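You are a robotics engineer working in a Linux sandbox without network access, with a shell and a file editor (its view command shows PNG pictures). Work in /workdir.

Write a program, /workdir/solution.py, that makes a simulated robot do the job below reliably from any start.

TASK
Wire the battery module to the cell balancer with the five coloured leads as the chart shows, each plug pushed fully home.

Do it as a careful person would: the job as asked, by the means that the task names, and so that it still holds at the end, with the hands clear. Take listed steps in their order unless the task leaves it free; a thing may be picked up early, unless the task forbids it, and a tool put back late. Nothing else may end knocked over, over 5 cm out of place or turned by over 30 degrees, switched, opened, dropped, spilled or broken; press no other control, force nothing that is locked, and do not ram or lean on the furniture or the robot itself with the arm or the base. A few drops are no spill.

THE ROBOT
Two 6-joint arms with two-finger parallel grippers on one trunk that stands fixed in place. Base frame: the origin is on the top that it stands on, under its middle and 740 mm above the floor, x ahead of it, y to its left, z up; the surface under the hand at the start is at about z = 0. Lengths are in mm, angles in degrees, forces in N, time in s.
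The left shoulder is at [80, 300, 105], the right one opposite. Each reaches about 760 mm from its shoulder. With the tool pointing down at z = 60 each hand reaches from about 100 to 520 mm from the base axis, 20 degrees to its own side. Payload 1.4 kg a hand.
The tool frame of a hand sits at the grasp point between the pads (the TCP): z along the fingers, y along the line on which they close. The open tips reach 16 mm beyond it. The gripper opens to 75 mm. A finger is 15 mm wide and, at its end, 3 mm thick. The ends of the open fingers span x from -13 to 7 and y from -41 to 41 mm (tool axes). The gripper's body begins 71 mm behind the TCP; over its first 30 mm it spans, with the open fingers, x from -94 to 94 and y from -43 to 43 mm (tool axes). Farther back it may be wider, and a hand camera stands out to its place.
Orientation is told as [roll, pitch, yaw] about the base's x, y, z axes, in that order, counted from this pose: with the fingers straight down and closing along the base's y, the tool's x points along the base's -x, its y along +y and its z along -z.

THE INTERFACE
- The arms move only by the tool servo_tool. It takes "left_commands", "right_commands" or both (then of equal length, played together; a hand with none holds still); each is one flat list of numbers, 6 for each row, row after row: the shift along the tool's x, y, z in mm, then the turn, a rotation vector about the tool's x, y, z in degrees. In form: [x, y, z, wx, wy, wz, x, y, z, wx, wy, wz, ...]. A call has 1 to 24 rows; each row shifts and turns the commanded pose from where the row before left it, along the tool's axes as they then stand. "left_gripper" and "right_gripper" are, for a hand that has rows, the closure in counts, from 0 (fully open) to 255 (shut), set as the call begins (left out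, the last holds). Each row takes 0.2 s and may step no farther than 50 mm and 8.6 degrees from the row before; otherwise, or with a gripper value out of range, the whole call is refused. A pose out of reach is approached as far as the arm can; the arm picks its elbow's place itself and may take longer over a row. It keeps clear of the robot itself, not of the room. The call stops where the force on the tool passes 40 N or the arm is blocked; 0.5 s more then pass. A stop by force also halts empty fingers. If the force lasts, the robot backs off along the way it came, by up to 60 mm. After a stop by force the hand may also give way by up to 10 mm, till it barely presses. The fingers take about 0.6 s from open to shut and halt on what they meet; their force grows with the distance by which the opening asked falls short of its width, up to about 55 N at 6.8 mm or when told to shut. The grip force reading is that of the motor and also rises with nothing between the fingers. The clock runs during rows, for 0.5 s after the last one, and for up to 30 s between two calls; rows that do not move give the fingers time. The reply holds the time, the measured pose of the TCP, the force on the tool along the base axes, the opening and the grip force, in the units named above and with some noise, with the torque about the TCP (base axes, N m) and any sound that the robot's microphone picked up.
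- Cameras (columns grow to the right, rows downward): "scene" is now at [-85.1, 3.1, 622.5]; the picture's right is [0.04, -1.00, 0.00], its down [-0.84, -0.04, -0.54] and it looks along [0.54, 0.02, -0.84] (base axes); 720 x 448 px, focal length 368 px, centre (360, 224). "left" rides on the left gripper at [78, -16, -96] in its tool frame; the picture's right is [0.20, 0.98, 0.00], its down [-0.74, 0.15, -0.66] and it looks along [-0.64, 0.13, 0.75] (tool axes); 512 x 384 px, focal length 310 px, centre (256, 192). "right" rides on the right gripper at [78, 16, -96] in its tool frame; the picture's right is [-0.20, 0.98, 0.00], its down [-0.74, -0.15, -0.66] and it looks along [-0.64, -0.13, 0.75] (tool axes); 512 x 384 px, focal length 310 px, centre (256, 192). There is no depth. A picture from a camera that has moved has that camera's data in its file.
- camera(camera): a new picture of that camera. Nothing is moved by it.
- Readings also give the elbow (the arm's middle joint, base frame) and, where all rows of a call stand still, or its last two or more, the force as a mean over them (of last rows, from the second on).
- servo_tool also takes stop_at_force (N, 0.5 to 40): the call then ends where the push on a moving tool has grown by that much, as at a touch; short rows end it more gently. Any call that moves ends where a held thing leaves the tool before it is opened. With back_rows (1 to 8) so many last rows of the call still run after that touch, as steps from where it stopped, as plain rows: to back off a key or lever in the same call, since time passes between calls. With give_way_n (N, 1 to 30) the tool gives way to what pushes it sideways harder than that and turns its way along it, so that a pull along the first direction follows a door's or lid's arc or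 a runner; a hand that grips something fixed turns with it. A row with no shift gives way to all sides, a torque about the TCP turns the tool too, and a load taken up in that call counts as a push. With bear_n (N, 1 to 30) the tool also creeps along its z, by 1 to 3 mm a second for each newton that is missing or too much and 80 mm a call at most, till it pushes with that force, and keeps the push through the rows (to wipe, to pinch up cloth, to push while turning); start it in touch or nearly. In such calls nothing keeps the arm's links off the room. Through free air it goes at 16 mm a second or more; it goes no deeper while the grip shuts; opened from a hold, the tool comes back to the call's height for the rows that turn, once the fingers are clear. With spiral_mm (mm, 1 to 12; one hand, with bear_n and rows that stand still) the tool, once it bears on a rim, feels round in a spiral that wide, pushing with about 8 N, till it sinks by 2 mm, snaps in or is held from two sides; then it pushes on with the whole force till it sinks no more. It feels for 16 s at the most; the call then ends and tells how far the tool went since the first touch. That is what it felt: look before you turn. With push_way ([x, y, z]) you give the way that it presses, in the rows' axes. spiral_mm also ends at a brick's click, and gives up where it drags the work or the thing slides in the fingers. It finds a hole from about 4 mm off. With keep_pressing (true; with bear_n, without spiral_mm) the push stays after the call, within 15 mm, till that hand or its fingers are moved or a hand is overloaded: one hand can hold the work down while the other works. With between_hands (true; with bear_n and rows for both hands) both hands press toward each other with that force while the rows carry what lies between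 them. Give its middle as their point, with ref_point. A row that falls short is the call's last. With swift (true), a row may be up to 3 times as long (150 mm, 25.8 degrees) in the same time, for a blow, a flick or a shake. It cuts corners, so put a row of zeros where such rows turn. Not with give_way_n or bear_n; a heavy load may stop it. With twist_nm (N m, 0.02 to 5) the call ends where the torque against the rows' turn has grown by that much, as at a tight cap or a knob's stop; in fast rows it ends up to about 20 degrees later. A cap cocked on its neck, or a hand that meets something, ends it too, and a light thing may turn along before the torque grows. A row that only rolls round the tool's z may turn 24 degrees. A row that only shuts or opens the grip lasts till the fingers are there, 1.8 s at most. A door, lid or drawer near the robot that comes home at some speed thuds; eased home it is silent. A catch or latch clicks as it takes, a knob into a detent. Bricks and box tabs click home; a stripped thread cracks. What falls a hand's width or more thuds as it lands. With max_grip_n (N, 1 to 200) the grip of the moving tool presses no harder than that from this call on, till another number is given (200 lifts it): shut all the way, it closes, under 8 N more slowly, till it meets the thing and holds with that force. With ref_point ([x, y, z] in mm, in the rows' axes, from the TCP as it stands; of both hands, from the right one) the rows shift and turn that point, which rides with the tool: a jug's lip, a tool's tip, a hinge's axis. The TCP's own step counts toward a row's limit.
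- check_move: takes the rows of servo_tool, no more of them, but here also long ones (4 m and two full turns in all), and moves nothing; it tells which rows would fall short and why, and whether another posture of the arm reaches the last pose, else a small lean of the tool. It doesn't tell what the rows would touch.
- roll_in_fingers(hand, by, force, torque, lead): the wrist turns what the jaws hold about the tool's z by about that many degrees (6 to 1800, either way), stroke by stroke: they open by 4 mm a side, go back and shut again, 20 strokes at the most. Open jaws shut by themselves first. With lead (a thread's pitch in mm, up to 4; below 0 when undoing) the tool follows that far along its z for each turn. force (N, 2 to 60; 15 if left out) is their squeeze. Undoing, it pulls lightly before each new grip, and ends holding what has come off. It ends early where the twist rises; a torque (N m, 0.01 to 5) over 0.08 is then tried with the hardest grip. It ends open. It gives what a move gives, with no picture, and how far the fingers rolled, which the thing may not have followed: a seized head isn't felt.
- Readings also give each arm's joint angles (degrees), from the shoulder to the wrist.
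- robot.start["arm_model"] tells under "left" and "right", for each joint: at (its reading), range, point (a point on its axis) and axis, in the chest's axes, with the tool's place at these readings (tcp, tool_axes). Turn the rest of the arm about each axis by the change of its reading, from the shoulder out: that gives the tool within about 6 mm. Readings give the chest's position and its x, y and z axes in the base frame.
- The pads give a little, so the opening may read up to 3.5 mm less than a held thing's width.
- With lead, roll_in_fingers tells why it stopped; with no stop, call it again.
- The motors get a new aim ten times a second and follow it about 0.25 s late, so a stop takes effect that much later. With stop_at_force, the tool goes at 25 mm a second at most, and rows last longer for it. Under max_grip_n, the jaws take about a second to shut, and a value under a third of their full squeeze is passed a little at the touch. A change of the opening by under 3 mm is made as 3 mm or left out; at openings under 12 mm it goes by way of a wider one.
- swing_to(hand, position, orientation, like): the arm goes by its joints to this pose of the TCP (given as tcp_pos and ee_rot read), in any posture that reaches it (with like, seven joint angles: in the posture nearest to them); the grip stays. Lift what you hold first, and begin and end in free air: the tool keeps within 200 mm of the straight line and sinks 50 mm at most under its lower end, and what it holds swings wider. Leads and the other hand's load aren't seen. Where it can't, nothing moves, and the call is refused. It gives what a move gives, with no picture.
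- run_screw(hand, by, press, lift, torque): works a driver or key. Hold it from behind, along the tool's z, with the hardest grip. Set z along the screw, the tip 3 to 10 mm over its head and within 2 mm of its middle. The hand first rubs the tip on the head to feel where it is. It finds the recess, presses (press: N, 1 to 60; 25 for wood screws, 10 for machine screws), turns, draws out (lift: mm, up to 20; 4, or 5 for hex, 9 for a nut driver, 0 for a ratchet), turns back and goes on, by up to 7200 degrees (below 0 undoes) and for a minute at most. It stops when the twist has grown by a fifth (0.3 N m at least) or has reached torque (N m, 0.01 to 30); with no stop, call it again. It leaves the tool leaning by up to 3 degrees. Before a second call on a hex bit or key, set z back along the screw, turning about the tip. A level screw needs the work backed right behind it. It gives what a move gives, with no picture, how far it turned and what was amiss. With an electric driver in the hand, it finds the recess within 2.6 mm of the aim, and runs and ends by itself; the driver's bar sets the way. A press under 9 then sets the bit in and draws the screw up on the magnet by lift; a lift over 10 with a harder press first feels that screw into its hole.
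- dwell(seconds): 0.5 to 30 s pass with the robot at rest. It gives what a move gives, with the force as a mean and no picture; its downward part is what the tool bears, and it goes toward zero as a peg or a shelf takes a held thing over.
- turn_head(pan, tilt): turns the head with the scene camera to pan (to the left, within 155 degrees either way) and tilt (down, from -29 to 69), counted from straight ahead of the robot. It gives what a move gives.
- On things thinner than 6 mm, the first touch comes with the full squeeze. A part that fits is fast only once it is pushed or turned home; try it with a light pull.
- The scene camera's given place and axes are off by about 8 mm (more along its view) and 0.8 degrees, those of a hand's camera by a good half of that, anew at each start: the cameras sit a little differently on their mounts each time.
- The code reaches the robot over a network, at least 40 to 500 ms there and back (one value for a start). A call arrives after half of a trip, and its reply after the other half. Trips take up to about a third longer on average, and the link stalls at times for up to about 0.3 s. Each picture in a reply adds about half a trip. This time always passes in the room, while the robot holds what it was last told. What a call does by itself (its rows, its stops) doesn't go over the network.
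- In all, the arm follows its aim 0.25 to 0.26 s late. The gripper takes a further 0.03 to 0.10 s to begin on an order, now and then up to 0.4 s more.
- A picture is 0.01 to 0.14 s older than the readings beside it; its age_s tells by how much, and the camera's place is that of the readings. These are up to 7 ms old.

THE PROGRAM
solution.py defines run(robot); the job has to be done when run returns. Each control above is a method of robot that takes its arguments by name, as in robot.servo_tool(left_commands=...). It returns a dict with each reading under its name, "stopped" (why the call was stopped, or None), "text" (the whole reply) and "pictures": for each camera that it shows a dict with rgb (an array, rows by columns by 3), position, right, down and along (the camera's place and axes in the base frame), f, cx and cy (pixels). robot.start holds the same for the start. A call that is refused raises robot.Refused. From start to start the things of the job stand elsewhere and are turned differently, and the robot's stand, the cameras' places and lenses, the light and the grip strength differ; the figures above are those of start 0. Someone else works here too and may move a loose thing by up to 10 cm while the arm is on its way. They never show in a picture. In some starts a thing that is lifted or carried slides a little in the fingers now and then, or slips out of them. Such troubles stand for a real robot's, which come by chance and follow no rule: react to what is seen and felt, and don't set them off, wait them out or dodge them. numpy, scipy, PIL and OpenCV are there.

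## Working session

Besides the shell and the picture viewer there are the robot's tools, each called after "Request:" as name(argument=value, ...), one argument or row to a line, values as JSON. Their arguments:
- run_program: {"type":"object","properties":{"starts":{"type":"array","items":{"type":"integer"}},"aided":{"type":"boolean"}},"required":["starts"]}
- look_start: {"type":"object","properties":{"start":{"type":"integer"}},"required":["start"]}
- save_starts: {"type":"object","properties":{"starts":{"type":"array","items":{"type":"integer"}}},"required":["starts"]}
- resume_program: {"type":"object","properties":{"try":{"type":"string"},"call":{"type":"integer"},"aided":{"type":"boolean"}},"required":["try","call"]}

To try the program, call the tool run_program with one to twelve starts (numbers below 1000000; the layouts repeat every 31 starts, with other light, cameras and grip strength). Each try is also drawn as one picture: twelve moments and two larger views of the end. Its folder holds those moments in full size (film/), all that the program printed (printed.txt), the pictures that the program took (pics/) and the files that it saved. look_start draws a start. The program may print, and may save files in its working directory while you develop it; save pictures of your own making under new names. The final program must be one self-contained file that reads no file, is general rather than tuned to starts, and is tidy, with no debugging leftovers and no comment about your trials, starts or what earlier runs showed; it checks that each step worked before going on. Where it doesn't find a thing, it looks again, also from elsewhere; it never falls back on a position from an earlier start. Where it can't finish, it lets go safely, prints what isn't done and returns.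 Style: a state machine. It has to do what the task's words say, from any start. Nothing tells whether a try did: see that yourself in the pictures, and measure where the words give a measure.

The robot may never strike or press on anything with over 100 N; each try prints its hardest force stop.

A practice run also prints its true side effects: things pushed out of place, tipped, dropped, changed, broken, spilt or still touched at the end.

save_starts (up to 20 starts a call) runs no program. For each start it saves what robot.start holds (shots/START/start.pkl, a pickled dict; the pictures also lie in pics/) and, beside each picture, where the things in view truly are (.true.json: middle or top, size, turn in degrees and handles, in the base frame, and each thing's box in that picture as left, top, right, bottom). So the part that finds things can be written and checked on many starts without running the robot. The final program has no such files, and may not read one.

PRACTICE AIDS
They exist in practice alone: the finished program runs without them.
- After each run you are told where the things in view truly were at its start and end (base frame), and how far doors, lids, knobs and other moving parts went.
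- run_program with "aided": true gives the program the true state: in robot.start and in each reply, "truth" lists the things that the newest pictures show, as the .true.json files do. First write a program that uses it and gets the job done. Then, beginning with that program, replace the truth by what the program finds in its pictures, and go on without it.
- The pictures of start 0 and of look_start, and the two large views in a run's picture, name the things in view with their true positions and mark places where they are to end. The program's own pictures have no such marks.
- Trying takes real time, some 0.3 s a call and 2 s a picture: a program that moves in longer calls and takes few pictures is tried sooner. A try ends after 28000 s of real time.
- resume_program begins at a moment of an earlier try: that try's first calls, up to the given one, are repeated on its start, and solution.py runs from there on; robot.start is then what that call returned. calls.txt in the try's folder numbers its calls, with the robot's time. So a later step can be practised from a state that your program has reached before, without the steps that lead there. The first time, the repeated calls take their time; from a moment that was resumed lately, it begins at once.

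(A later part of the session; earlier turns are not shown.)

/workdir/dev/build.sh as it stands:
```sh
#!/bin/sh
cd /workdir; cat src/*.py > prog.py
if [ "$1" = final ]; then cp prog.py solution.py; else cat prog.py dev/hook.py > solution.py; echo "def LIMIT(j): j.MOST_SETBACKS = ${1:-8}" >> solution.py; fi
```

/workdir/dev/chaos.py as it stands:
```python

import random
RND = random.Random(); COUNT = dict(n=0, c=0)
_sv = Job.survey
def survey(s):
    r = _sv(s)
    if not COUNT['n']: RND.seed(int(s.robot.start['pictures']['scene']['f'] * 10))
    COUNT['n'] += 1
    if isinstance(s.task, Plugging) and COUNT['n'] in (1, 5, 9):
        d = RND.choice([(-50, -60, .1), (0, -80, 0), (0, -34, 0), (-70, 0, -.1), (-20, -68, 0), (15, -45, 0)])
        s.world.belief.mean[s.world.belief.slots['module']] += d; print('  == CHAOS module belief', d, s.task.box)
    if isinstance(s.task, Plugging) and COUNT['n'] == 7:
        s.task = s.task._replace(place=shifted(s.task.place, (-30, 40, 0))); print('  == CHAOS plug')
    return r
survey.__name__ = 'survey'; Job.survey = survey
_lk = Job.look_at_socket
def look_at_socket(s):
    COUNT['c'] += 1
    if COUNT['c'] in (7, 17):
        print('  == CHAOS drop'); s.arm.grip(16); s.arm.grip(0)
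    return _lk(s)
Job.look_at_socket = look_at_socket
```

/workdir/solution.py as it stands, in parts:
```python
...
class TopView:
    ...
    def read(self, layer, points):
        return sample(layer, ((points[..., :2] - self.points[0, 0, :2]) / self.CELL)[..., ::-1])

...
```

```bash
cd /workdir && grep -rc "withdraw: " runs/*/printed.txt | grep -v ":0"; grep -h "withdraw: " runs/*/printed.txt | sort | uniq -c; ls runs | tail -30; cat src/c_world.py
```

```text
029_start233
029_start238
029_start245
029_start246
029_start251
029_start256
030_start249
030_start250
030_start252
030_start257
030_start260
030_start269
030_start271
030_start277
031_start1000
031_start1001
031_start1002
031_start1003
031_start1004
031_start1005
031_start1006
031_start1007
032_start257
033_start257
034_start310
034_start315
034_start321
034_start327
034_start334
034_start336
class World:
    """What is known about the cameras, the true places of the hands, the boxes and the plug at hand."""
    # Spreads of a plug's pose about its grip place: when first seen and by how much it may have moved, on the table and in the hand.
    LYING, NUDGED = (8, 6, 0.6, 0, 0.03, 0.15), (3, 3, 0, 0, 0, 0.1)
    HELD, CREEPING, SLIPPED = (1.2, 0.15, 0.8, 0, 0.025, 0.005), (0.3, 0, 0.2, 0, 0.008, 0.001), (3, 0.15, 1.5, 0, 0.1, 0.005)
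    IN_SOCKET = (4, 0.3, 0.3, 0, 0.02, 0.02)
    # A plug lies flat or, more rarely, rests on its pin or on its boot.
    WAYS_TO_LIE = ((np.eye(4), 0), (tilted(radians(13), (0, 0, -PLUG_RADIUS)), 0.15), (tilted(radians(-10), (-BARREL, 0, -PLUG_RADIUS)), 0.15))
    # Angles by which a plug may have swung in the fingers, each with the merit that a fit can reach by chance.
    WAYS_TO_SWING = ((0, 0.45), (10, 0.87), (20, 0.87), (-10, 0.45), (-20, 0.45), (-30, 0.45))
    BOX_SHOVED, GEAR_PLAY = (6, 6, 0.05), radians([0.2, 0, 0, 0, 0, 0])

    def __init__(self, robot):
        self.robot, self.belief = robot, Belief()
        self.chains = {hand: Chain(robot.start, hand) for hand in HANDS}
        self.readings = robot.start
        self.mounts = {hand: inv(self.read_pose(hand)) @ self.given_pose(robot.start["pictures"][hand]) for hand in HANDS}
        self.last_seen_from = {hand: self.joints(hand) for hand in HANDS}
        self.start_afresh()
        for hand in HANDS:
            self.belief.reset(hand + " eye", [4, 4, 5] + [0.007] * 3)
        self.seated = {name: set() for name in BOXES}
        self.belief.reset("girth", [0])
        self.expect_plug(None, np.eye(4), self.LYING)

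    def start_afresh(self):
        """Forget where the boxes are, and what has been learnt about the head's camera and the arms."""
        self.belief.reset("scene eye", [7, 7, 12] + [0.014] * 3)
        for hand in HANDS:
            self.belief.reset(hand + " joints", radians([1.5, 1.2, 1.2, 2, 2, 2]))
        for name in self.boxes():
            del self.belief.slots[name]

    @staticmethod
    def given_pose(picture):
        axes = np.transpose([picture[key] for key in ("right", "down", "along")])
        return pose(picture["position"], Rotation.from_matrix(axes).as_matrix())

    def read_pose(self, hand):
        attitude = Rotation.from_euler("xyz", self.readings[hand + "_ee_rot"], degrees=True).as_matrix()
        return pose(self.readings[hand + "_tcp_pos"], attitude @ tool_attitude(0))

    def joints(self, hand, tool=None):
        rough = radians(self.readings[hand + "_joint angles"])[Chain.JOINTS]
        fine = self.chains[hand].solve(self.read_pose(hand) if tool is None else tool, rough, -0.1)
        return rough if fine is None else fine

    def tool(self, hand, q=None):
        """The true pose of a tool at these joint readings, or at the present ones."""
        return self.chains[hand].forward((self.joints(hand) if q is None else q) + self.belief[hand + " joints"])

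    def width(self, hand):
        return self.readings[hand + "_width"]

    def box(self, name):
        return upright(*self.belief[name])

    def boxes(self):
        return {name: self.box(name) for name in BOXES if name in self.belief.slots}

    def socket(self, name, row):
        return self.box(name) @ socket_in_box(row)

    def plug(self):
        """The plug at hand: in the base frame while it lies, in the tool frame while it is held."""
        return self.plug_base @ pose(GRIP_PLACE * X) @ nudge(self.belief["plug"]) @ pose(-GRIP_PLACE * X)

    def expect_plug(self, colour, frame, spread, holder=None):
        self.plug_colour, self.plug_base, self.holder = colour, frame, holder
        self.belief.reset("plug", spread)

    def scene_view(self, picture=None):
        picture = picture or self.robot.camera(camera="scene")["pictures"]["scene"]
        given, belief = self.given_pose(picture), self.belief
        belief.reset("sway", [1.5] * 3 + [0.002] * 3)
        view = View(picture, ["scene eye", "sway"], lambda: given @ nudge(belief["scene eye"] + belief["sway"]))
        for hand in HANDS:
            self.cover_arm(view, hand)
        self.cover_fixtures(view)
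        return view

    def cover_arm(self, view, hand):
        q = self.joints(hand) + self.belief[hand + " joints"]
        tool, points, _ = self.chains[hand].links(q)
        corners = grid(*[(-42, 42)] * 3)
        for a, b in itertools.pairwise(points):
            view.cover(np.vstack([a + corners, b + corners]))
        view.cover(hand_points(hand, self.width(hand)), tool)

    def hand_view(self, hand):
        picture = self.robot.camera(camera=hand)["pictures"][hand]
        belief, mount = self.belief, self.mounts[hand]
        q = self.joints(hand, self.given_pose(picture) @ inv(mount))
        belief.loosen(hand + " joints", 0.006 * np.sqrt(np.abs(q - self.last_seen_from[hand]) + 0.01) + self.GEAR_PLAY)
        self.last_seen_from[hand] = q
        belief.reset("sway", [0.15] * 3 + [0.0007] * 3)

        def tool():
            return self.tool(hand, q)

        view = View(picture, [hand + " joints", hand + " eye", "sway"],
                    lambda: tool() @ mount @ nudge(belief[hand + " eye"] + belief["sway"]), tool)
        for side in (-1, 1):
            points = finger_points(self.width(hand), side)
            view.cover(points[:5].reshape(-1, 3), tool())
            view.cover(points[4:].reshape(-1, 3), tool())
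        view.cover(shell_points(*BODY) - 11 * Z, tool())
        self.cover_arm(view, HANDS[1 - HANDS.index(hand)])
        self.cover_fixtures(view)
        if self.holder == hand:
            self.fit_held_plug(view)
            view.cover(plug_points(), tool() @ self.plug(), 1)
        return view

    def fit_fingers(self, hand):
        """Find how a camera sits on its mount from the open fingers in its picture."""
        view, fingers = self.hand_view(hand), finger_outline(self.width(hand))
        return Fit(self.belief, view, fingers, view.tool, []).run(0.55)

    def seated_plugs(self):
        return [self.socket(name, row) for name in self.boxes() for row in self.seated[name]]

    def cover_fixtures(self, view):
        for plate, place in PLATES:
            view.cover(grid(*np.transpose(box_bounds(plate))), upright(*place, 0), 6)
        view.free_of_fixtures = view.free.copy()
        for frame in self.seated_plugs():
            view.cover(plug_points(0), frame, 1)

    def insist(self, fit, block, spread):
        """Fit a thing where it is believed to be; failing that, allow that it has moved, if the picture is clear about it."""
        if fit(0.5):
            return True
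        cov = self.belief.cov.copy()
        self.belief.loosen(block, spread)
        if fit(0.62):
            return True
        self.belief.cov = cov
        return False

    def best_of(self, fit, guesses):
        """Fit a thing from several guesses, and keep the fit of the greatest merit if any has merit."""
        results = [(0, self.plug_base, self.belief.mean, self.belief.cov)]
        for guess in guesses:
            self.belief.mean, self.belief.cov = results[0][2].copy(), results[0][3].copy()
            results.append((fit(*guess), self.plug_base, self.belief.mean, self.belief.cov))
        merit, self.plug_base, self.belief.mean, self.belief.cov = max(results, key=lambda result: result[0])
        return merit > 0

    def face_in_sight(self, view, name, frame):
        eye, outline = view.camera()[:3, 3], face_outline(BOXES[name], set(ROWS) - self.seated[name])
        visible = view.shows(outline.points, frame) & (apply(inv(frame), eye)[0] < -0.3 * norm(eye - frame[:3, 3]))
        for other, place in self.boxes().items():
            if other != name:
                visible &= ~hidden_by_box(BOXES[other], place, eye, apply(frame, outline.points), 1)
        return selected(outline, visible)

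    def fit_box(self, view, name, least_hits=0.45, offset=0):
        """Fit the face of a box; None if too little of it is in sight."""
        outline = self.face_in_sight(view, name, self.box(name))
        if len(outline.points) < (50 if view.tool else 30):
            return None
        return Fit(self.belief, view, outline, lambda: self.box(name), [name]).run(least_hits, offset)

    def anchor(self, view, name, least_hits):
        """Fit a box that may lie far from where it is believed to be. One socket looks like the next, so several fits compete."""
        return self.best_of(lambda *offset: self.fit_box(view, name, least_hits, offset) or 0, grid((0, -22, 22), (0, -34, 34), 0))

    def one_socket_off(self, view, name):
        """Whether a box matches a picture poorly where it is believed to be, and clearly better one socket to the side."""
        frames = [self.box(name) @ pose(side * SOCKET_PITCH * Y) for side in (0, -1, 1)]
        here, *aside = (view.share_on_edges(self.face_in_sight(view, name, frame), frame) for frame in frames)
        return here < min(0.8, max(aside) - 0.12)

    def find_box(self, view, name):
        """Follow a box where it is believed to be. If the picture speaks against that place, search all of it for the box."""
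        if name in self.belief.slots and self.fit_box(view, name) != 0:
            return True
        place = search_box(view, BOXES[name])
        if place is None:
            return False
        self.belief.reset(name, (25, 25, 0.07), place)
        return self.anchor(view, name, 0.45)

    def fit_plug(self, view, frame, wanted, least_hits):
        """Fit the plug at hand, and its girth, which gloss and blur change. A short outline has little merit, however well it fits."""
        belief = self.belief
        belief.reset("girth", [0.04])
        outline = plug_outline(self.plug_colour, apply(inv(frame()), view.camera()[:3, 3]))
        outline = selected(outline, wanted(outline))
        fit = Fit(belief, view, outline, lambda: frame() * (1 + belief["girth"] * np.array([0, 1, 1, 0])), ["plug", "girth"])
        return fit.run(least_hits) * min(len(outline.points) / 26, 1)

    def fit_loose_plug(self, view, least_hits=0.5):
        return self.fit_plug(view, self.plug, lambda outline: view.shows(outline.points, self.plug()), least_hits)

    def best_plug(self, fit, guesses, spread):
        """Fit the plug at hand from several guesses, each a pose and a handicap."""
        def fit_from(frame, handicap):
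            self.expect_plug(self.plug_colour, frame, spread, self.holder)
            return fit() - handicap
        return self.best_of(fit_from, guesses)

    def find_lying_plug(self, view, colour, place, least_hits):
        self.expect_plug(colour, place, self.LYING)
        return self.best_plug(lambda: self.fit_loose_plug(view, least_hits), [(place @ way, rarity) for way, rarity in self.WAYS_TO_LIE], self.LYING)

    def fit_held_plug(self, view):
        """Fit the plug where it is believed to be in the fingers; if that fits poorly, allow that it has slid or swung."""
        def frame():
            return view.tool() @ self.plug()

        def fit(least_hits=0.7):
            return self.fit_plug(view, frame, lambda outline: np.abs(view.trace(outline, frame())[1][:, 1]) > 0.6, least_hits)

        self.belief.loosen("plug", self.CREEPING)
        merit = fit(0.5)
        if merit < 0.8:
            self.best_plug(fit, [(self.plug() @ tilted(radians(angle)), max(merit + 0.12, by_chance)) for angle, by_chance in self.WAYS_TO_SWING],
                           self.SLIPPED)

    def plug_gap(self, view, colour, socket):
        """How far a plug stands out of its socket; None if it can't be made out there."""
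        view = copy.copy(view)
        view.free = view.free_of_fixtures
        for guess in (0, 7, 14):
            self.expect_plug(colour, socket @ pose(-guess * X), self.IN_SOCKET)
            if self.fit_loose_plug(view, 0.6):
                return -(inv(socket) @ self.plug())[0, 3]
        return None
```

```bash
cd /workdir && grep -c "pose is out of reach" runs/*/printed.txt | grep -v ":0"; grep -h "pose is out of reach" runs/*/printed.txt | cut -c1-120 | sort | uniq -c | sort -rn | head; cat dev/hook.py | head -80
```

```text
runs/031_start1005/printed.txt:1
      1 let_go: a pose is out of reach


# ================= dev hook =================
import builtins, pickle, time, traceback, os
np.set_printoptions(suppress=True, linewidth=200, precision=1)
OUT = open(os.environ.get('OUTF', 'out.txt'), 'w')
def print(*a): builtins.print(*a, file=OUT, flush=True)
def packed(r): return dict(r, pictures={c: dict(p, rgb=cv2.imencode('.png', np.asarray(p['rgb']))[1]) for c, p in (r.get('pictures') or {}).items()})
class Rec:
    def __init__(s, robot):
        s.r, s.start, s.Refused, s.log, s.truth = robot, robot.start, robot.Refused, [('start', {}, robot.start)], robot.start.get('truth')
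        s.module, s.old = None, []
        if 'RESUME' in globals():
            def dec(r): return dict(r, pictures={c: dict(p, rgb=cv2.imdecode(p['rgb'], 1)) for c, p in r['pictures'].items()})
            s.old = [(n, k, dec(r)) for n, k, r in pickle.load(open(f'/workdir/runs/{RESUME[0]}/log.pkl', 'rb'))[:RESUME[1] + 1]]
            s.start = s.old[0][2]; s.log = [s.old[0]]; s.truth = s.start.get('truth')
    def __getattr__(s, name):
        def call(**k):
            i = len(s.log); assert i >= len(s.old) or s.old[i][0] == name, f'diverged at {i}'
            r = s.old[i][2] if i < len(s.old) else getattr(s.r, name)(**k); s.log.append((name, k, packed(r))); s.truth = r.get('truth') or s.truth
            for t in s.truth or []:
                if 'module' in t['name']:
                    m = (*t['centre'][:2], t['yaw'])
                    if s.module and m != s.module: print('      !! module moved', s.module, m) if norm(np.subtract(m, s.module)) > 2.5 else None
                    s.module = m
            if r.get('stopped'): print('      !! stop', r['stopped'][:110])
            if 'out of reach' in r['text']: print('      !!', [l for l in r['text'].splitlines() if 'out of reach' in l][0][40:200])
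            if r.get('heard'): print('      heard', r['heard'])
            return r
        return call
    def save(s):
        out = [(n, k, r if i else packed(r)) for i, (n, k, r) in enumerate(s.log)]
        pickle.dump(out, open('log.pkl', 'wb')); pickle.dump(REC, open('rec.pkl', 'wb'))
JOB = None; REC = []; STATE = ['']; BAL = []
def brief(F): return f"({F[0,3]:.0f} {F[1,3]:.0f} {F[2,3]:.0f} h{np.degrees(heading_of(F)):.0f})"
def true_box(name):
    if name == 'module':
        m = JOB.robot.module
        return m and upright(m[0], m[1], radians(m[2] + 90)) @ pose(-67.5 * X)
    if not BAL:
        b = JOB.world.belief['balancer']
        BAL.append(upright(min((419.5, 369.5), key=lambda v: abs(v - b[0])), round((b[1] + 38) / 50) * 50 - 38, 0) if abs(b[2]) < .2 else JOB.world.box('balancer'))
    return BAL[0]
def true_plug(colour, near):
    T = [t for t in (JOB.robot.truth or []) if t['name'] == colour + ' banana plug']
    if not T: return None
    t = min(T, key=lambda t: norm(np.array(t['centre']) - near[:3, 3]))
    return upright(*t['centre'][:2], radians(t['yaw'] + 90), t['centre'][2]) @ pose(rotation=turn(radians(90 - t['tilt']) * Y)) @ pose((9.5, 0, 0))
def note(kind, **more):
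    j = JOB; w = j.world
    if not isinstance(j.task, (Plugging, Pressing)): return ''
    F = j.arm.tool() @ w.plug() if w.holder else w.plug()
    S = j.socket(); bel = inv(S) @ F; G = true_plug(j.task.colour, F); B = true_box(j.task.box) if G is not None else None
    tru = None if B is None else inv(B @ socket_in_box(j.planner.rows[j.task.colour])) @ G
    REC.append(dict(kind=kind, state=STATE[0], call=len(j.robot.log) - 1, hand=j.task.hand, colour=j.task.colour, box=j.task.box, lean=j.task.lean, q=j.arm.joints(), aim=j.arm.aim.copy(),
                    way=j.arm.way.copy(), off=w.belief[j.task.hand + ' joints'].copy(), plug=w.plug(), bel=bel, tru=tru, held=bool(w.holder), **more))
    tip = apply(bel, PIN * X)
    if tru is None: return f"tip {tip}"
    if not w.holder: return f"err {(inv(tru) @ bel)[:3, 3]} {np.degrees(heading_of(inv(tru) @ bel)):.1f}"
    return f"tip {tip} true {apply(tru, PIN * X)} p{np.degrees(-tru[2, 0]):.0f} h{np.degrees(heading_of(tru)):.0f}"
def wrap(cls, name, after):
    f = getattr(cls, name)
    def g(s, *a, **k):
        r = f(s, *a, **k); after(s, r, *a, **k); return r
    g.__name__ = name; setattr(cls, name, g)
def state(name):
    f = getattr(Job, name)
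    def g(s):
        print(f"[{len(s.robot.log)-1}] t={s.world.readings['time']} {name}"); STATE[0] = name
        r = f(s)
        if name == 'survey' and s.task:
            t = s.task; print('  == TASK', type(t).__name__[:5], t.colour, f'cover {cover(s.planner.arches(t.colour), t.place):.1f}', brief(t.place), t.hand, *((t.box, 'lean', round(np.degrees(t.lean))) if not isinstance(t, Drawing) else ('DRAW to', brief(t.goal))), 'cost', round(t.cost))
        if name == 'survey' and isinstance(s.task, Drawing): print('  == EXPECT', *[brief(p) for G, sh in SHIFTS if G is s.task.goal for p in sh.places][:2], np.degrees([turn_of(g[:3, :3] @ tool_attitude(0).T) for g in s.task.grips]).round().tolist()); SHIFTS.clear()
        if name in ('approach', 'grasp', 'carry', 'push_home'): print('    ', note(name), 'w', s.arm.width(), s.world.belief['plug'][:3], np.degrees(s.world.belief['plug'][4:]))
        if name == 'calibrate_hands': true_box('balancer'); print('    ', *[brief(b) for b in s.world.boxes().values()], *[np.degrees(s.world.belief[h + ' joints']) for h in HANDS], *[s.world.belief[h + ' eye'][:3] for h in HANDS])
        return r
    g.__name__ = name; setattr(Job, name, g)
for n in 'clear_view study_bench calibrate_hands survey approach grasp lift shed carry enter push_home let_go recover set_down inspect draw_clear withdraw regrip give_up'.split():
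    if hasattr(Job, n): state(n)
SHIFTS = []; _df = Planner.drawings_for
```

```bash
cd /workdir && grep -c "withdraw: a pose" runs/*/out.txt | grep -v ":0"; f=$(grep -l "withdraw: a pose" runs/*/out.txt | head -1); grep -n -B12 -A6 -m1 "withdraw: a pose" $f | cut -c1-170
```

```text
runs/024_start91/out.txt:16
363-      move n=2 at [176.7  43.3  24.8] err [-2.   3.6 -2.6] 
364-      move n=2 at [128.6  71.2  25.9] err [-0.2  1.7 -1.4] 
365-      move n=2 at [ 72.9 104.7  24.5] err [-0.4  2.1 -2.9] 
366-      move n=2 at [ 36.3 129.3  25. ] err [ 1.6  3.7 -2.4] 
367-      move n=2 at [ 28.4 129.2  21.6] err [-0.4  0.1 -0.8] 
368-      move n=1 at [ 28.3 129.3  19.6] err [-0.5  0.2  2.2] 
369-[169] t=327.0 withdraw
370-      move n=4 at [ 31.8 134.5  92.8] err [-0.5  1.9 -2.2] 
371-withdraw: row 17 steps farther than a row can; nothing moved
372-[171] t=330.8 recover
373-      !! r as the arm can: row 10 (row 10: joint 1 at its end (1 is at the shoulder); short by 34.0 mm and 7.0 degrees)
374-[172] t=335.5 withdraw
375:withdraw: a pose is out of reach
376-[173] t=337.1 recover
377-[174] t=338.4 withdraw
378-withdraw: a pose is out of reach
379-[175] t=340.0 recover
380-[176] t=341.2 withdraw
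381-withdraw: a pose is out of reach
```

```bash
cd /workdir && sh dev/build.sh 30 && cat dev/chaos.py >> solution.py && python3 -c "import ast;ast.parse(open('solution.py').read())" && grep -n "times_lost" src/*.py dev/hook.py dev/chaos.py
```

```text
(no output)
```

Request:
run_program(
  starts=[321,340,347,352],
  aided=true,
)

```text
start 321: the program ran to its end; ended at 1136 s after 575 calls; force stops 0; side effects: none; picture: runs/035_start321/film.png
truly, at the start (base frame, mm): black balance lead middle [265.0, 152.0, 2.0]; black banana plug middle [369.0, 186.0, 6.0], turned -90.0 degrees; black banana plug middle [369.0, 116.0, 6.0], turned -90.0 degrees; white balance lead middle [190.0, -83.0, 2.0]; white banana plug middle [298.0, -62.0, 6.0], turned -97.0 degrees; white banana plug middle [289.0, -131.0, 6.0], turned -97.0 degrees; yellow balance lead middle [296.0, 284.0, 2.0]; yellow banana plug middle [406.0, 292.0, 6.0], turned -104.0 degrees; yellow banana plug middle [389.0, 225.0, 6.0], turned -104.0 degrees; blue balance lead middle [328.0, -249.0, 2.0]; blue banana plug middle [437.0, -249.0, 6.0], turned -109.0 degrees; blue banana plug middle [415.0, -315.0, 6.0], turned -109.0 degrees; red balance lead middle [261.0, 44.0, 2.0]; red banana plug middle [369.0, 65.0, 6.0], turned -98.0 degrees; red banana plug middle [360.0, -4.0, 6.0], turned -98.0 degrees; tapped module middle [525.0, 129.0, 57.0], turned -88.0 degrees
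truly, at the end (base frame, mm): black balance lead middle [340.0, 94.0, 19.0]; black banana plug middle [446.0, 195.0, 40.0], turned -88.0 degrees; black banana plug middle [410.0, -20.0, 40.0], turned -90.0 degrees; white balance lead middle [340.0, 59.0, 21.0]; white banana plug middle [447.0, 161.0, 40.0], turned -88.0 degrees; white banana plug middle [410.0, -54.0, 40.0], turned -90.0 degrees; yellow balance lead middle [350.0, 27.0, 31.0]; yellow banana plug middle [410.0, -88.0, 40.0], turned -91.0 degrees; yellow banana plug middle [448.0, 127.0, 40.0], turned -88.0 degrees; blue balance lead middle [352.0, -8.0, 36.0]; blue banana plug middle [410.0, -122.0, 40.0], turned -90.0 degrees; blue banana plug middle [449.0, 93.0, 40.0], turned -88.0 degrees; red balance lead middle [343.0, -39.0, 19.0]; red banana plug middle [450.0, 59.0, 40.0], turned -88.0 degrees; red banana plug middle [410.0, -156.0, 40.0], turned -89.0 degrees
seated 10 setbacks 9

start 340: the program ran to its end; ended at 1371 s after 726 calls; force stops 0; side effects: none; picture: runs/035_start340/film.png
truly, at the start (base frame, mm): black balance lead middle [245.0, 36.0, 3.0]; black banana plug middle [332.0, 107.0, 6.0], turned -70.0 degrees; black banana plug middle [353.0, 41.0, 6.0], turned -70.0 degrees; white balance lead middle [212.0, -99.0, 4.0]; white banana plug middle [321.0, -113.0, 6.0], turned -115.0 degrees; white banana plug middle [292.0, -176.0, 6.0], turned -117.0 degrees; yellow balance lead middle [328.0, 234.0, 2.0]; yellow banana plug middle [408.0, 309.0, 6.0], turned -65.0 degrees; yellow banana plug middle [437.0, 246.0, 6.0], turned -65.0 degrees; blue balance lead middle [337.0, -321.0, 2.0]; blue banana plug middle [444.0, -295.0, 6.0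], turned -95.0 degrees; blue banana plug middle [438.0, -365.0, 6.0], turned -95.0 degrees; red balance lead middle [239.0, -37.0, 3.0]; red banana plug middle [346.0, -3.0, 6.0], turned -85.0 degrees; red banana plug middle [341.0, -71.0, 6.0], turned -94.0 degrees; tapped module middle [468.0, 74.0, 57.0], turned -90.0 degrees
truly, at the end (base frame, mm): black balance lead middle [316.0, 31.0, 26.0]; black banana plug middle [390.0, 141.0, 40.0], turned -89.0 degrees; black banana plug middle [410.0, -70.0, 40.0], turned 90.0 degrees; white balance lead middle [322.0, -6.0, 30.0]; white banana plug middle [410.0, -104.0, 40.0], turned -90.0 degrees; white banana plug middle [390.0, 107.0, 40.0], turned -89.0 degrees; yellow balance lead middle [319.0, -33.0, 32.0]; yellow banana plug middle [410.0, -138.0, 40.0], turned -90.0 degrees; yellow banana plug middle [391.0, 73.0, 40.0], turned -89.0 degrees; blue balance lead middle [321.0, -64.0, 32.0]; blue banana plug middle [410.0, -172.0, 40.0], turned -90.0 degrees; blue banana plug middle [391.0, 39.0, 40.0], turned -89.0 degrees; red balance lead middle [348.0, -124.0, 17.0]; red banana plug middle [391.0, 5.0, 40.0], turned -89.0 degrees; red banana plug middle [410.0, -206.0, 40.0], turned -90.0 degrees
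seated 10 setbacks 15

start 347: the program ran to its end; ended at 1064 s after 604 calls; force stops 1, the hardest at 40 N; side effects: none; picture: runs/035_start347/film.png
truly, at the start (base frame, mm): black balance lead middle [207.0, 124.0, 2.0]; black banana plug middle [317.0, 133.0, 6.0], turned -104.0 degrees; black banana plug middle [300.0, 65.0, 6.0], turned -104.0 degrees; white balance lead middle [232.0, -160.0, 2.0]; white banana plug middle [333.0, -116.0, 6.0], turned -86.0 degrees; white banana plug middle [338.0, -186.0, 6.0], turned -86.0 degrees; yellow balance lead middle [340.0, 255.0, 2.0]; yellow banana plug middle [418.0, 333.0, 6.0], turned -64.0 degrees; yellow banana plug middle [449.0, 270.0, 6.0], turned -64.0 degrees; blue balance lead middle [368.0, -277.0, 2.0]; blue banana plug middle [477.0, -287.0, 6.0], turned -114.0 degrees; blue banana plug middle [449.0, -351.0, 6.0], turned -114.0 degrees; red balance lead middle [201.0, -24.0, 2.0]; red banana plug middle [299.0, 24.0, 6.0], turned -82.0 degrees; red banana plug middle [309.0, -45.0, 6.0], turned -82.0 degrees; tapped module middle [481.0, 81.0, 57.0], turned -92.0 degrees
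truly, at the end (base frame, mm): black balance lead middle [321.0, 41.0, 19.0]; black banana plug middle [406.0, 151.0, 40.0], turned -91.0 degrees; black banana plug middle [410.0, -70.0, 40.0], turned -90.0 degrees; white balance lead middle [333.0, 4.0, 30.0]; white banana plug middle [410.0, -104.0, 40.0], turned -90.0 degrees; white banana plug middle [405.0, 117.0, 40.0], turned -91.0 degrees; yellow balance lead middle [328.0, -23.0, 31.0]; yellow banana plug middle [410.0, -138.0, 40.0], turned -90.0 degrees; yellow banana plug middle [404.0, 83.0, 40.0], turned -91.0 degrees; blue balance lead middle [331.0, -58.0, 31.0]; blue banana plug middle [410.0, -172.0, 40.0], turned -90.0 degrees; blue banana plug middle [403.0, 49.0, 40.0], turned -91.0 degrees; red balance lead middle [320.0, -95.0, 18.0]; red banana plug middle [402.0, 15.0, 40.0], turned -91.0 degrees; red banana plug middle [410.0, -206.0, 40.0], turned -90.0 degrees
seated 10 setbacks 7

start 352: the program ran to its end; ended at 1323 s after 676 calls; force stops 0; side effects: none; picture: runs/035_start352/film.png
truly, at the start (base frame, mm): black balance lead middle [265.0, 152.0, 2.0]; black banana plug middle [369.0, 186.0, 6.0], turned -90.0 degrees; black banana plug middle [369.0, 116.0, 6.0], turned -90.0 degrees; white balance lead middle [190.0, -83.0, 2.0]; white banana plug middle [298.0, -62.0, 6.0], turned -97.0 degrees; white banana plug middle [289.0, -131.0, 6.0], turned -97.0 degrees; yellow balance lead middle [296.0, 284.0, 2.0]; yellow banana plug middle [406.0, 292.0, 6.0], turned -104.0 degrees; yellow banana plug middle [389.0, 225.0, 6.0], turned -104.0 degrees; blue balance lead middle [328.0, -249.0, 2.0]; blue banana plug middle [437.0, -249.0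, 6.0], turned -109.0 degrees; blue banana plug middle [415.0, -315.0, 6.0], turned -109.0 degrees; red balance lead middle [261.0, 44.0, 2.0]; red banana plug middle [369.0, 65.0, 6.0], turned -98.0 degrees; red banana plug middle [360.0, -4.0, 6.0], turned -98.0 degrees; tapped module middle [525.0, 129.0, 57.0], turned -88.0 degrees
truly, at the end (base frame, mm): black balance lead middle [341.0, 94.0, 18.0]; black banana plug middle [446.0, 195.0, 40.0], turned -88.0 degrees; black banana plug middle [410.0, -20.0, 40.0], turned -90.0 degrees; white balance lead middle [343.0, 62.0, 25.0]; white banana plug middle [410.0, -54.0, 40.0], turned -90.0 degrees; white banana plug middle [447.0, 161.0, 40.0], turned 92.0 degrees; yellow balance lead middle [350.0, 29.0, 31.0]; yellow banana plug middle [410.0, -88.0, 40.0], turned -90.0 degrees; yellow banana plug middle [448.0, 127.0, 40.0], turned -88.0 degrees; blue balance lead middle [354.0, -7.0, 36.0]; blue banana plug middle [410.0, -122.0, 40.0], turned -90.0 degrees; blue banana plug middle [449.0, 93.0, 40.0], turned -88.0 degrees; red balance lead middle [343.0, -43.0, 18.0]; red banana plug middle [450.0, 59.0, 40.0], turned -88.0 degrees; red banana plug middle [410.0, -156.0, 40.0], turned -90.0 degrees
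seated 10 setbacks 15
```

```bash
cd /workdir && for r in 035_start321 035_start340 035_start352; do echo "== $r"; grep -E "CHAOS|^[a-z_]+: |^The |study_bench|!! " runs/$r/out.txt | cut -c1-110; done
```

```text
== 035_start321
[4] t=10.7 study_bench
  == CHAOS module belief (0, -34, 0) module
approach: the module isn't where it was seen
[29] t=88.1 study_bench
  == CHAOS module belief (-70, 0, -0.1) balancer
approach: the module isn't where it was seen
[101] t=255.8 study_bench
  == CHAOS drop
enter: the fingers don't have the barrel
  == CHAOS module belief (0, -80, 0) balancer
      !! stop stopped in row 2 (right hand): the held thing left the tool; the commanded pose is now the measu
  == CHAOS drop
carry: the fingers don't have the barrel
      !! stop stopped in row 2 (left hand): the held thing left the tool; the commanded pose is now the measur
let_go: a pose is out of reach
gaps: module bla[-0.4 -0.2] red[-0.  -0.1] whi[-0.1 -0.2] yel[-0.2 -0.2] blu[-0.2 -0.2]
gaps: balancer bla[-0.3 -0.2 -0.1] red[0.2 0.1 0.3] whi[-0.6 -0.1 -0.2] yel[ 0.1 -0.1  0.2] blu[ 0.  -0.2  0. 
== 035_start340
[4] t=10.5 study_bench
  == CHAOS module belief (-20, -68, 0) module
approach: the module isn't where it was seen
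[30] t=84.2 study_bench
      !! stop stopped in row 3 (right hand): the held thing left the tool; the commanded pose is now the measu
draw_clear: the arm was stopped
      !! stop stopped in row 2 (left hand): the held thing left the tool; the commanded pose is now the measur
  == CHAOS module belief (-70, 0, -0.1) module
approach: the module isn't where it was seen
[84] t=221.1 study_bench
      !! stop stopped in row 3 (left hand): the held thing left the tool; the commanded pose is now the measur
draw_clear: the arm was stopped
  == CHAOS module belief (0, -34, 0) module
approach: the module isn't where it was seen
[135] t=353.2 study_bench
  == CHAOS drop
carry: the fingers don't have the barrel
      !! stop stopped in row 2 (left hand): the arm was blocked; the commanded pose is now the measured one
The red plug hasn't snapped into the balancer yet.
regrip: the plug can't be made out in its socket
regrip: the plug can't be made out in its socket
  == CHAOS drop
carry: the fingers don't have the barrel
      !! stop stopped in row 4 (left hand): the held thing left the tool; the commanded pose is now the measur
gaps: module bla[-0.4  0.   0.1] red[-0.1  0.   0. ] whi[-0.2 -0.1  0. ] yel[-0.2 -0.2 -0. ] blu[-0.  -0.1 -0.
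gaps: balancer bla[-0.4 -0.1 -0.1] red[0.3 0.  0.1] whi[-0.9 -0.3  0. ] yel[ 0.  -0.2 -0. ] blu[-0.1 -0.3 -0.3
== 035_start352
[4] t=10.8 study_bench
  == CHAOS module belief (15, -45, 0) module
approach: the module isn't where it was seen
[29] t=87.3 study_bench
      !! stop stopped in row 3 (left hand): the held thing left the tool; the commanded pose is now the measur
draw_clear: the arm was stopped
  == CHAOS module belief (15, -45, 0) module
approach: the module isn't where it was seen
[82] t=236.7 study_bench
grasp: a pose is out of reach
      !! stop stopped in row 2 (left hand): the held thing left the tool; the commanded pose is now the measur
  == CHAOS drop
carry: the fingers don't have the barrel
      !! stop stopped in row 3 (left hand): the held thing left the tool; the commanded pose is now the measur
carry: the arm was stopped
  == CHAOS drop
carry: the fingers don't have the barrel
enter: a pose is out of reach
gaps: module bla[-0.2 -0.2] red[-0.2 -0.1] whi[-0.3 -0. ] yel[-0.2  0. ] blu[-0.  -0.1]
gaps: balancer bla[-0.2 -0.3 -0.1] red[ 0.1 -0.2 -0. ] whi[-0.3 -0.1 -0.2] yel[-0.2 -0.2 -0.1] blu[-0.2 -0.2 -
```

```bash
cd /workdir && cat src/a_geometry.py
```

```text
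"""Wire a battery module to a cell balancer with five banana leads, as the chart shows.

The program has four layers:
  geometry  shapes of the things, of the hands and of the arms,
  sight     one Gaussian belief about cameras, arms and things, fitted to edges in the pictures,
  motion    paths, fine moves and pushes for arms whose joints are soft and have friction,
  job       a state machine that takes the plugs one by one and pushes each home.

Lengths are in mm, angles in radians, forces in N. A pose is a 4 x 4 matrix. The frame of a plug
lies in the front of its barrel with x along the pin, that of a socket in its mouth with x inward,
that of a box under the middle of its front face with x inward.
"""
import contextlib
import copy
import functools
import itertools
from collections import namedtuple

import cv2
import numpy as np
from numpy import radians
from numpy.linalg import inv, norm
from scipy.linalg import null_space
from scipy.optimize import nnls
from scipy.sparse.csgraph import dijkstra
from scipy.spatial.distance import cdist
from scipy.spatial.transform import Rotation

# ---------------------------------------------------------------- geometry

X, Y, Z = np.eye(3)
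HANDS = ("left", "right")
COLOURS = ("black", "red", "white", "yellow", "blue")
ROWS = range(len(COLOURS))

Box = namedtuple("Box", "width depth face_top top light_face")
BOXES = {
    "module": Box(198.2, 135, 98, 114, True),
    "balancer": Box(204.5, 150, 122.7, 122.7, False),
}
FOOT, SOCKET_HEIGHT, SOCKET_PITCH, DISC_RADIUS, HOLE_RADIUS = 1.9, 40, 34, 9.35, 2.2
PIN, BARREL, BOOT, PLUG_RADIUS, CABLE, LEAD_SPAN = 18, 28, 9, 6, 300, 270

FINGER_TIP = np.array([7.3, 0, 13.5])
FINGER_SLANT = -0.082
FINGER_STATIONS = np.array([0, 4, 10, 18, 26, 34, 42, 50, 58, 85])
FINGER_THICKNESS = np.array([2.2, 2.7, 3.4, 4.3, 5.0, 6.9, 9.7, 12.3, 14.9, 40])
FINGER_BREADTH = np.array([14.1, 18.2, 24.4, 30.9, 37.1, 43.3, 49.6, 55.9, 62.2, 85])
CAMERA_MIDDLE, CAMERA_HALF = np.array([93, 16, -108]), 12
BODY, WRIST = ((-94, -43, -101), (20, 43, -57)), ((-40, -40, -200), (40, 40, -110))
GRIP_PLACE = -16
POSTS, POST_RADII, ARM_RADIUS = np.array([(10, 0), (60, 300), (60, -300)]), np.array([36, 66, 66]), 45
ARM_PLATE, HEAD_PLATE = Box(234, 114, 22, 22, False), Box(110, 110, 40, 40, False)
PLATES = ((ARM_PLATE, (3, 300)), (ARM_PLATE, (3, -300)), (HEAD_PLATE, (-45, 0)))


def turn(vector):
    return cv2.Rodrigues(np.asarray(vector, float))[0]


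def turn_of(matrix):
    return cv2.Rodrigues(np.ascontiguousarray(matrix))[0].ravel()


def pose(position=(0, 0, 0), rotation=np.eye(3)):
    result = np.eye(4)
    result[:3, :3], result[:3, 3] = rotation, position
    return result


def nudge(six):
    return pose(six[:3], turn(six[3:]))


def upright(x, y, heading, z=0):
    return pose((x, y, z), turn(heading * Z))


def bearing_of(vector):
    return np.arctan2(vector[1], vector[0])


def wrapped(angle):
    return (angle + np.pi) % (2 * np.pi) - np.pi


def heading_of(frame):
    return bearing_of(frame[:, 0])


def apply(frame, points):
    return np.asarray(points) @ frame[:3, :3].T + frame[:3, 3]


def shifted(frame, vector):
    return pose(frame[:3, 3] + vector, frame[:3, :3])


def distance(a, b):
    return norm(a[:3, 3] - b[:3, 3])


def rolled(angle):
    return pose(rotation=turn(angle * X))


def grid(*axes):
    return np.stack(np.meshgrid(*axes, indexing="ij"), -1).reshape(-1, len(axes)).astype(float)


def tool_attitude(pitch):
    """Fingers down and closing along y, then swung forward by the pitch."""
    return turn(-pitch * Y) @ np.diag([-1.0, 1, -1])


def socket_in_box(row):
    """The rows of the chart, from the top down, name the sockets of either box from left to right."""
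    return pose((0, (2 - row) * SOCKET_PITCH, SOCKET_HEIGHT))


def box_bounds(box):
    return np.array([0, -box.width / 2, 0]), np.array([box.depth, box.width / 2, box.top])


def box_gap(box, frame, points):
    """Distance of each point from a box, negative inside it."""
    low, high = box_bounds(box)
    local = apply(inv(frame), points)
    beyond = np.maximum(low - local, local - high)
    return norm(np.maximum(beyond, 0), axis=-1) + np.minimum(beyond.max(-1), 0)


def hidden_by_box(box, frame, eye, points, margin=0):
    low, high = box_bounds(box)
    start = apply(inv(frame), eye)
    ray = apply(inv(frame), points) - start + 1e-9
    a, b = (low - margin - start) / ray, (high + margin - start) / ray
    enter, leave = np.minimum(a, b).max(-1), np.maximum(a, b).min(-1)
    return (enter < leave) & (enter < 1) & (leave > 0)


def on_finger(points):
    """From a finger's own axes, which start at its tip, to the tool frame."""
    return np.asarray(points, float) @ turn(FINGER_SLANT * Y).T + FINGER_TIP


def finger_points(width, side, breadth=FINGER_BREADTH, thickness=FINGER_THICKNESS):
    """Points on one finger in the tool frame, by station from the tip on."""
    return on_finger([[(-share * b, side * (width / 2 + t * (1 - 0.5 * share) * outer), -a)
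                       for share in np.linspace(0, 1, 6) for outer in (0, 1)]
                      for a, t, b in zip(FINGER_STATIONS, thickness, breadth)])


def shell_points(low, high, step=9):
    """Points all over the outside of a block."""
    points = grid(*[np.linspace(a, b, int((b - a) / step) + 2) for a, b in zip(low, high)])
    return points[((points == low) | (points == high)).any(1)]


def plug_points(front=PIN):
    return grid((front, -BARREL - BOOT), (-PLUG_RADIUS, PLUG_RADIUS), (-PLUG_RADIUS, PLUG_RADIUS))


def tilted(angle, pivot=(GRIP_PLACE, 0, 0)):
    """A turn of a plug that lowers its pin."""
    return pose(pivot) @ pose(rotation=turn(angle * Y)) @ pose(-np.array(pivot))


def tilt_of(plug):
    return -np.arcsin(plug[2, 0])


def grip_on_plug(pitch, lean=0.0, width=2 * PLUG_RADIUS):
    """The tool in the frame of a lying plug: the fingertips beside the barrel and down on the table."""
    attitude, up = turn(lean * X) @ tool_attitude(pitch), turn(lean * X) @ Z
    tips = np.vstack([finger_points(width, side)[0] for side in (-1, 1)]) @ attitude.T
    return pose((GRIP_PLACE - tips[:, 0].mean()) * X - (PLUG_RADIUS + tips[:, 2].min()) / up[2] * up, attitude)


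@functools.cache
def hand_points(hand, width):
    """Points on the outside of a hand, in its tool frame."""
    hull = (FINGER_BREADTH[0] + 1.27 * np.minimum(FINGER_STATIONS, 70), FINGER_THICKNESS[0] + 0.22 * FINGER_STATIONS)
    fingers = [finger_points(width, side, *hull).reshape(-1, 3) for side in (-1, 1)]
    camera = CAMERA_MIDDLE * (1, -1 if hand == "left" else 1, 1)
    return np.vstack([*fingers, shell_points(camera - CAMERA_HALF, camera + CAMERA_HALF), shell_points(*BODY), shell_points(*WRIST, 16)])


class Chain:
    """Kinematics of one six-joint arm."""
    JOINTS = [0, 1, 3, 4, 5, 6]
    TURN_WEIGHT = np.array([1, 1, 1, 200, 200, 200.0])

    def __init__(self, start, hand):
        model, chest = start["arm_model"][hand], np.array(start["chest position"])
        self.rest = radians(model["at"])[self.JOINTS]
        self.limits = radians(model["range"])[self.JOINTS]
        self.points = np.array(model["point"])[self.JOINTS] + chest
        axes = np.array(model["axis"], float)[self.JOINTS]
        self.axes = axes / norm(axes, axis=1, keepdims=True)
        self.tool = pose(model["tcp"] + chest, Rotation.from_matrix(np.transpose(model["tool_axes"])).as_matrix())

    def links(self, q):
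        """The tool's pose, and a point and the axis of each joint."""
        rotation, shift = np.eye(3), np.zeros(3)
        points, axes = np.empty((6, 3)), np.empty((6, 3))
        for i in range(6):
            points[i], axes[i] = rotation @ self.points[i] + shift, rotation @ self.axes[i]
            rotation = rotation @ turn(self.axes[i] * (q[i] - self.rest[i]))
            shift = points[i] - rotation @ self.points[i]
        return pose(shift, rotation) @ self.tool, points, axes

    def forward(self, q):
        return self.links(q)[0]

    def jacobian(self, q, point=(0, 0, 0)):
        tool, points, axes = self.links(q)
        return np.vstack([np.cross(axes, apply(tool, point) - points).T, axes.T])

    def solve(self, target, seed=None, margin=0.0, offset=0.0):
        """Joint angles which, with the offset added, give a pose of the tool; None if it is out of reach."""
        if seed is None:
            bearing = bearing_of(apply(target, (0, 0, -180)) - self.points[0])
            twist = np.arctan2(target[0, 1], target[1, 1]) + bearing
            seed = [-bearing, 0.3, 1.9, 0.7, np.pi / 2, wrapped(twist)]
        low, high = self.limits[:, 0] + margin, self.limits[:, 1] - margin
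        q = np.clip(seed, low, high)
        for _ in range(25):
            tool = self.forward(q + offset)
            error = np.r_[target[:3, 3] - tool[:3, 3], turn_of(target[:3, :3] @ tool[:3, :3].T)] * self.TURN_WEIGHT
            if norm(error) < 0.03:
                return q
            jacobian = self.jacobian(q + offset) * self.TURN_WEIGHT[:, None]
            step = np.linalg.solve(jacobian.T @ jacobian + 25 * np.eye(6), jacobian.T @ error)
            q = np.clip(q + step * min(1, 0.5 / np.abs(step).max()), low, high)
        return None
```

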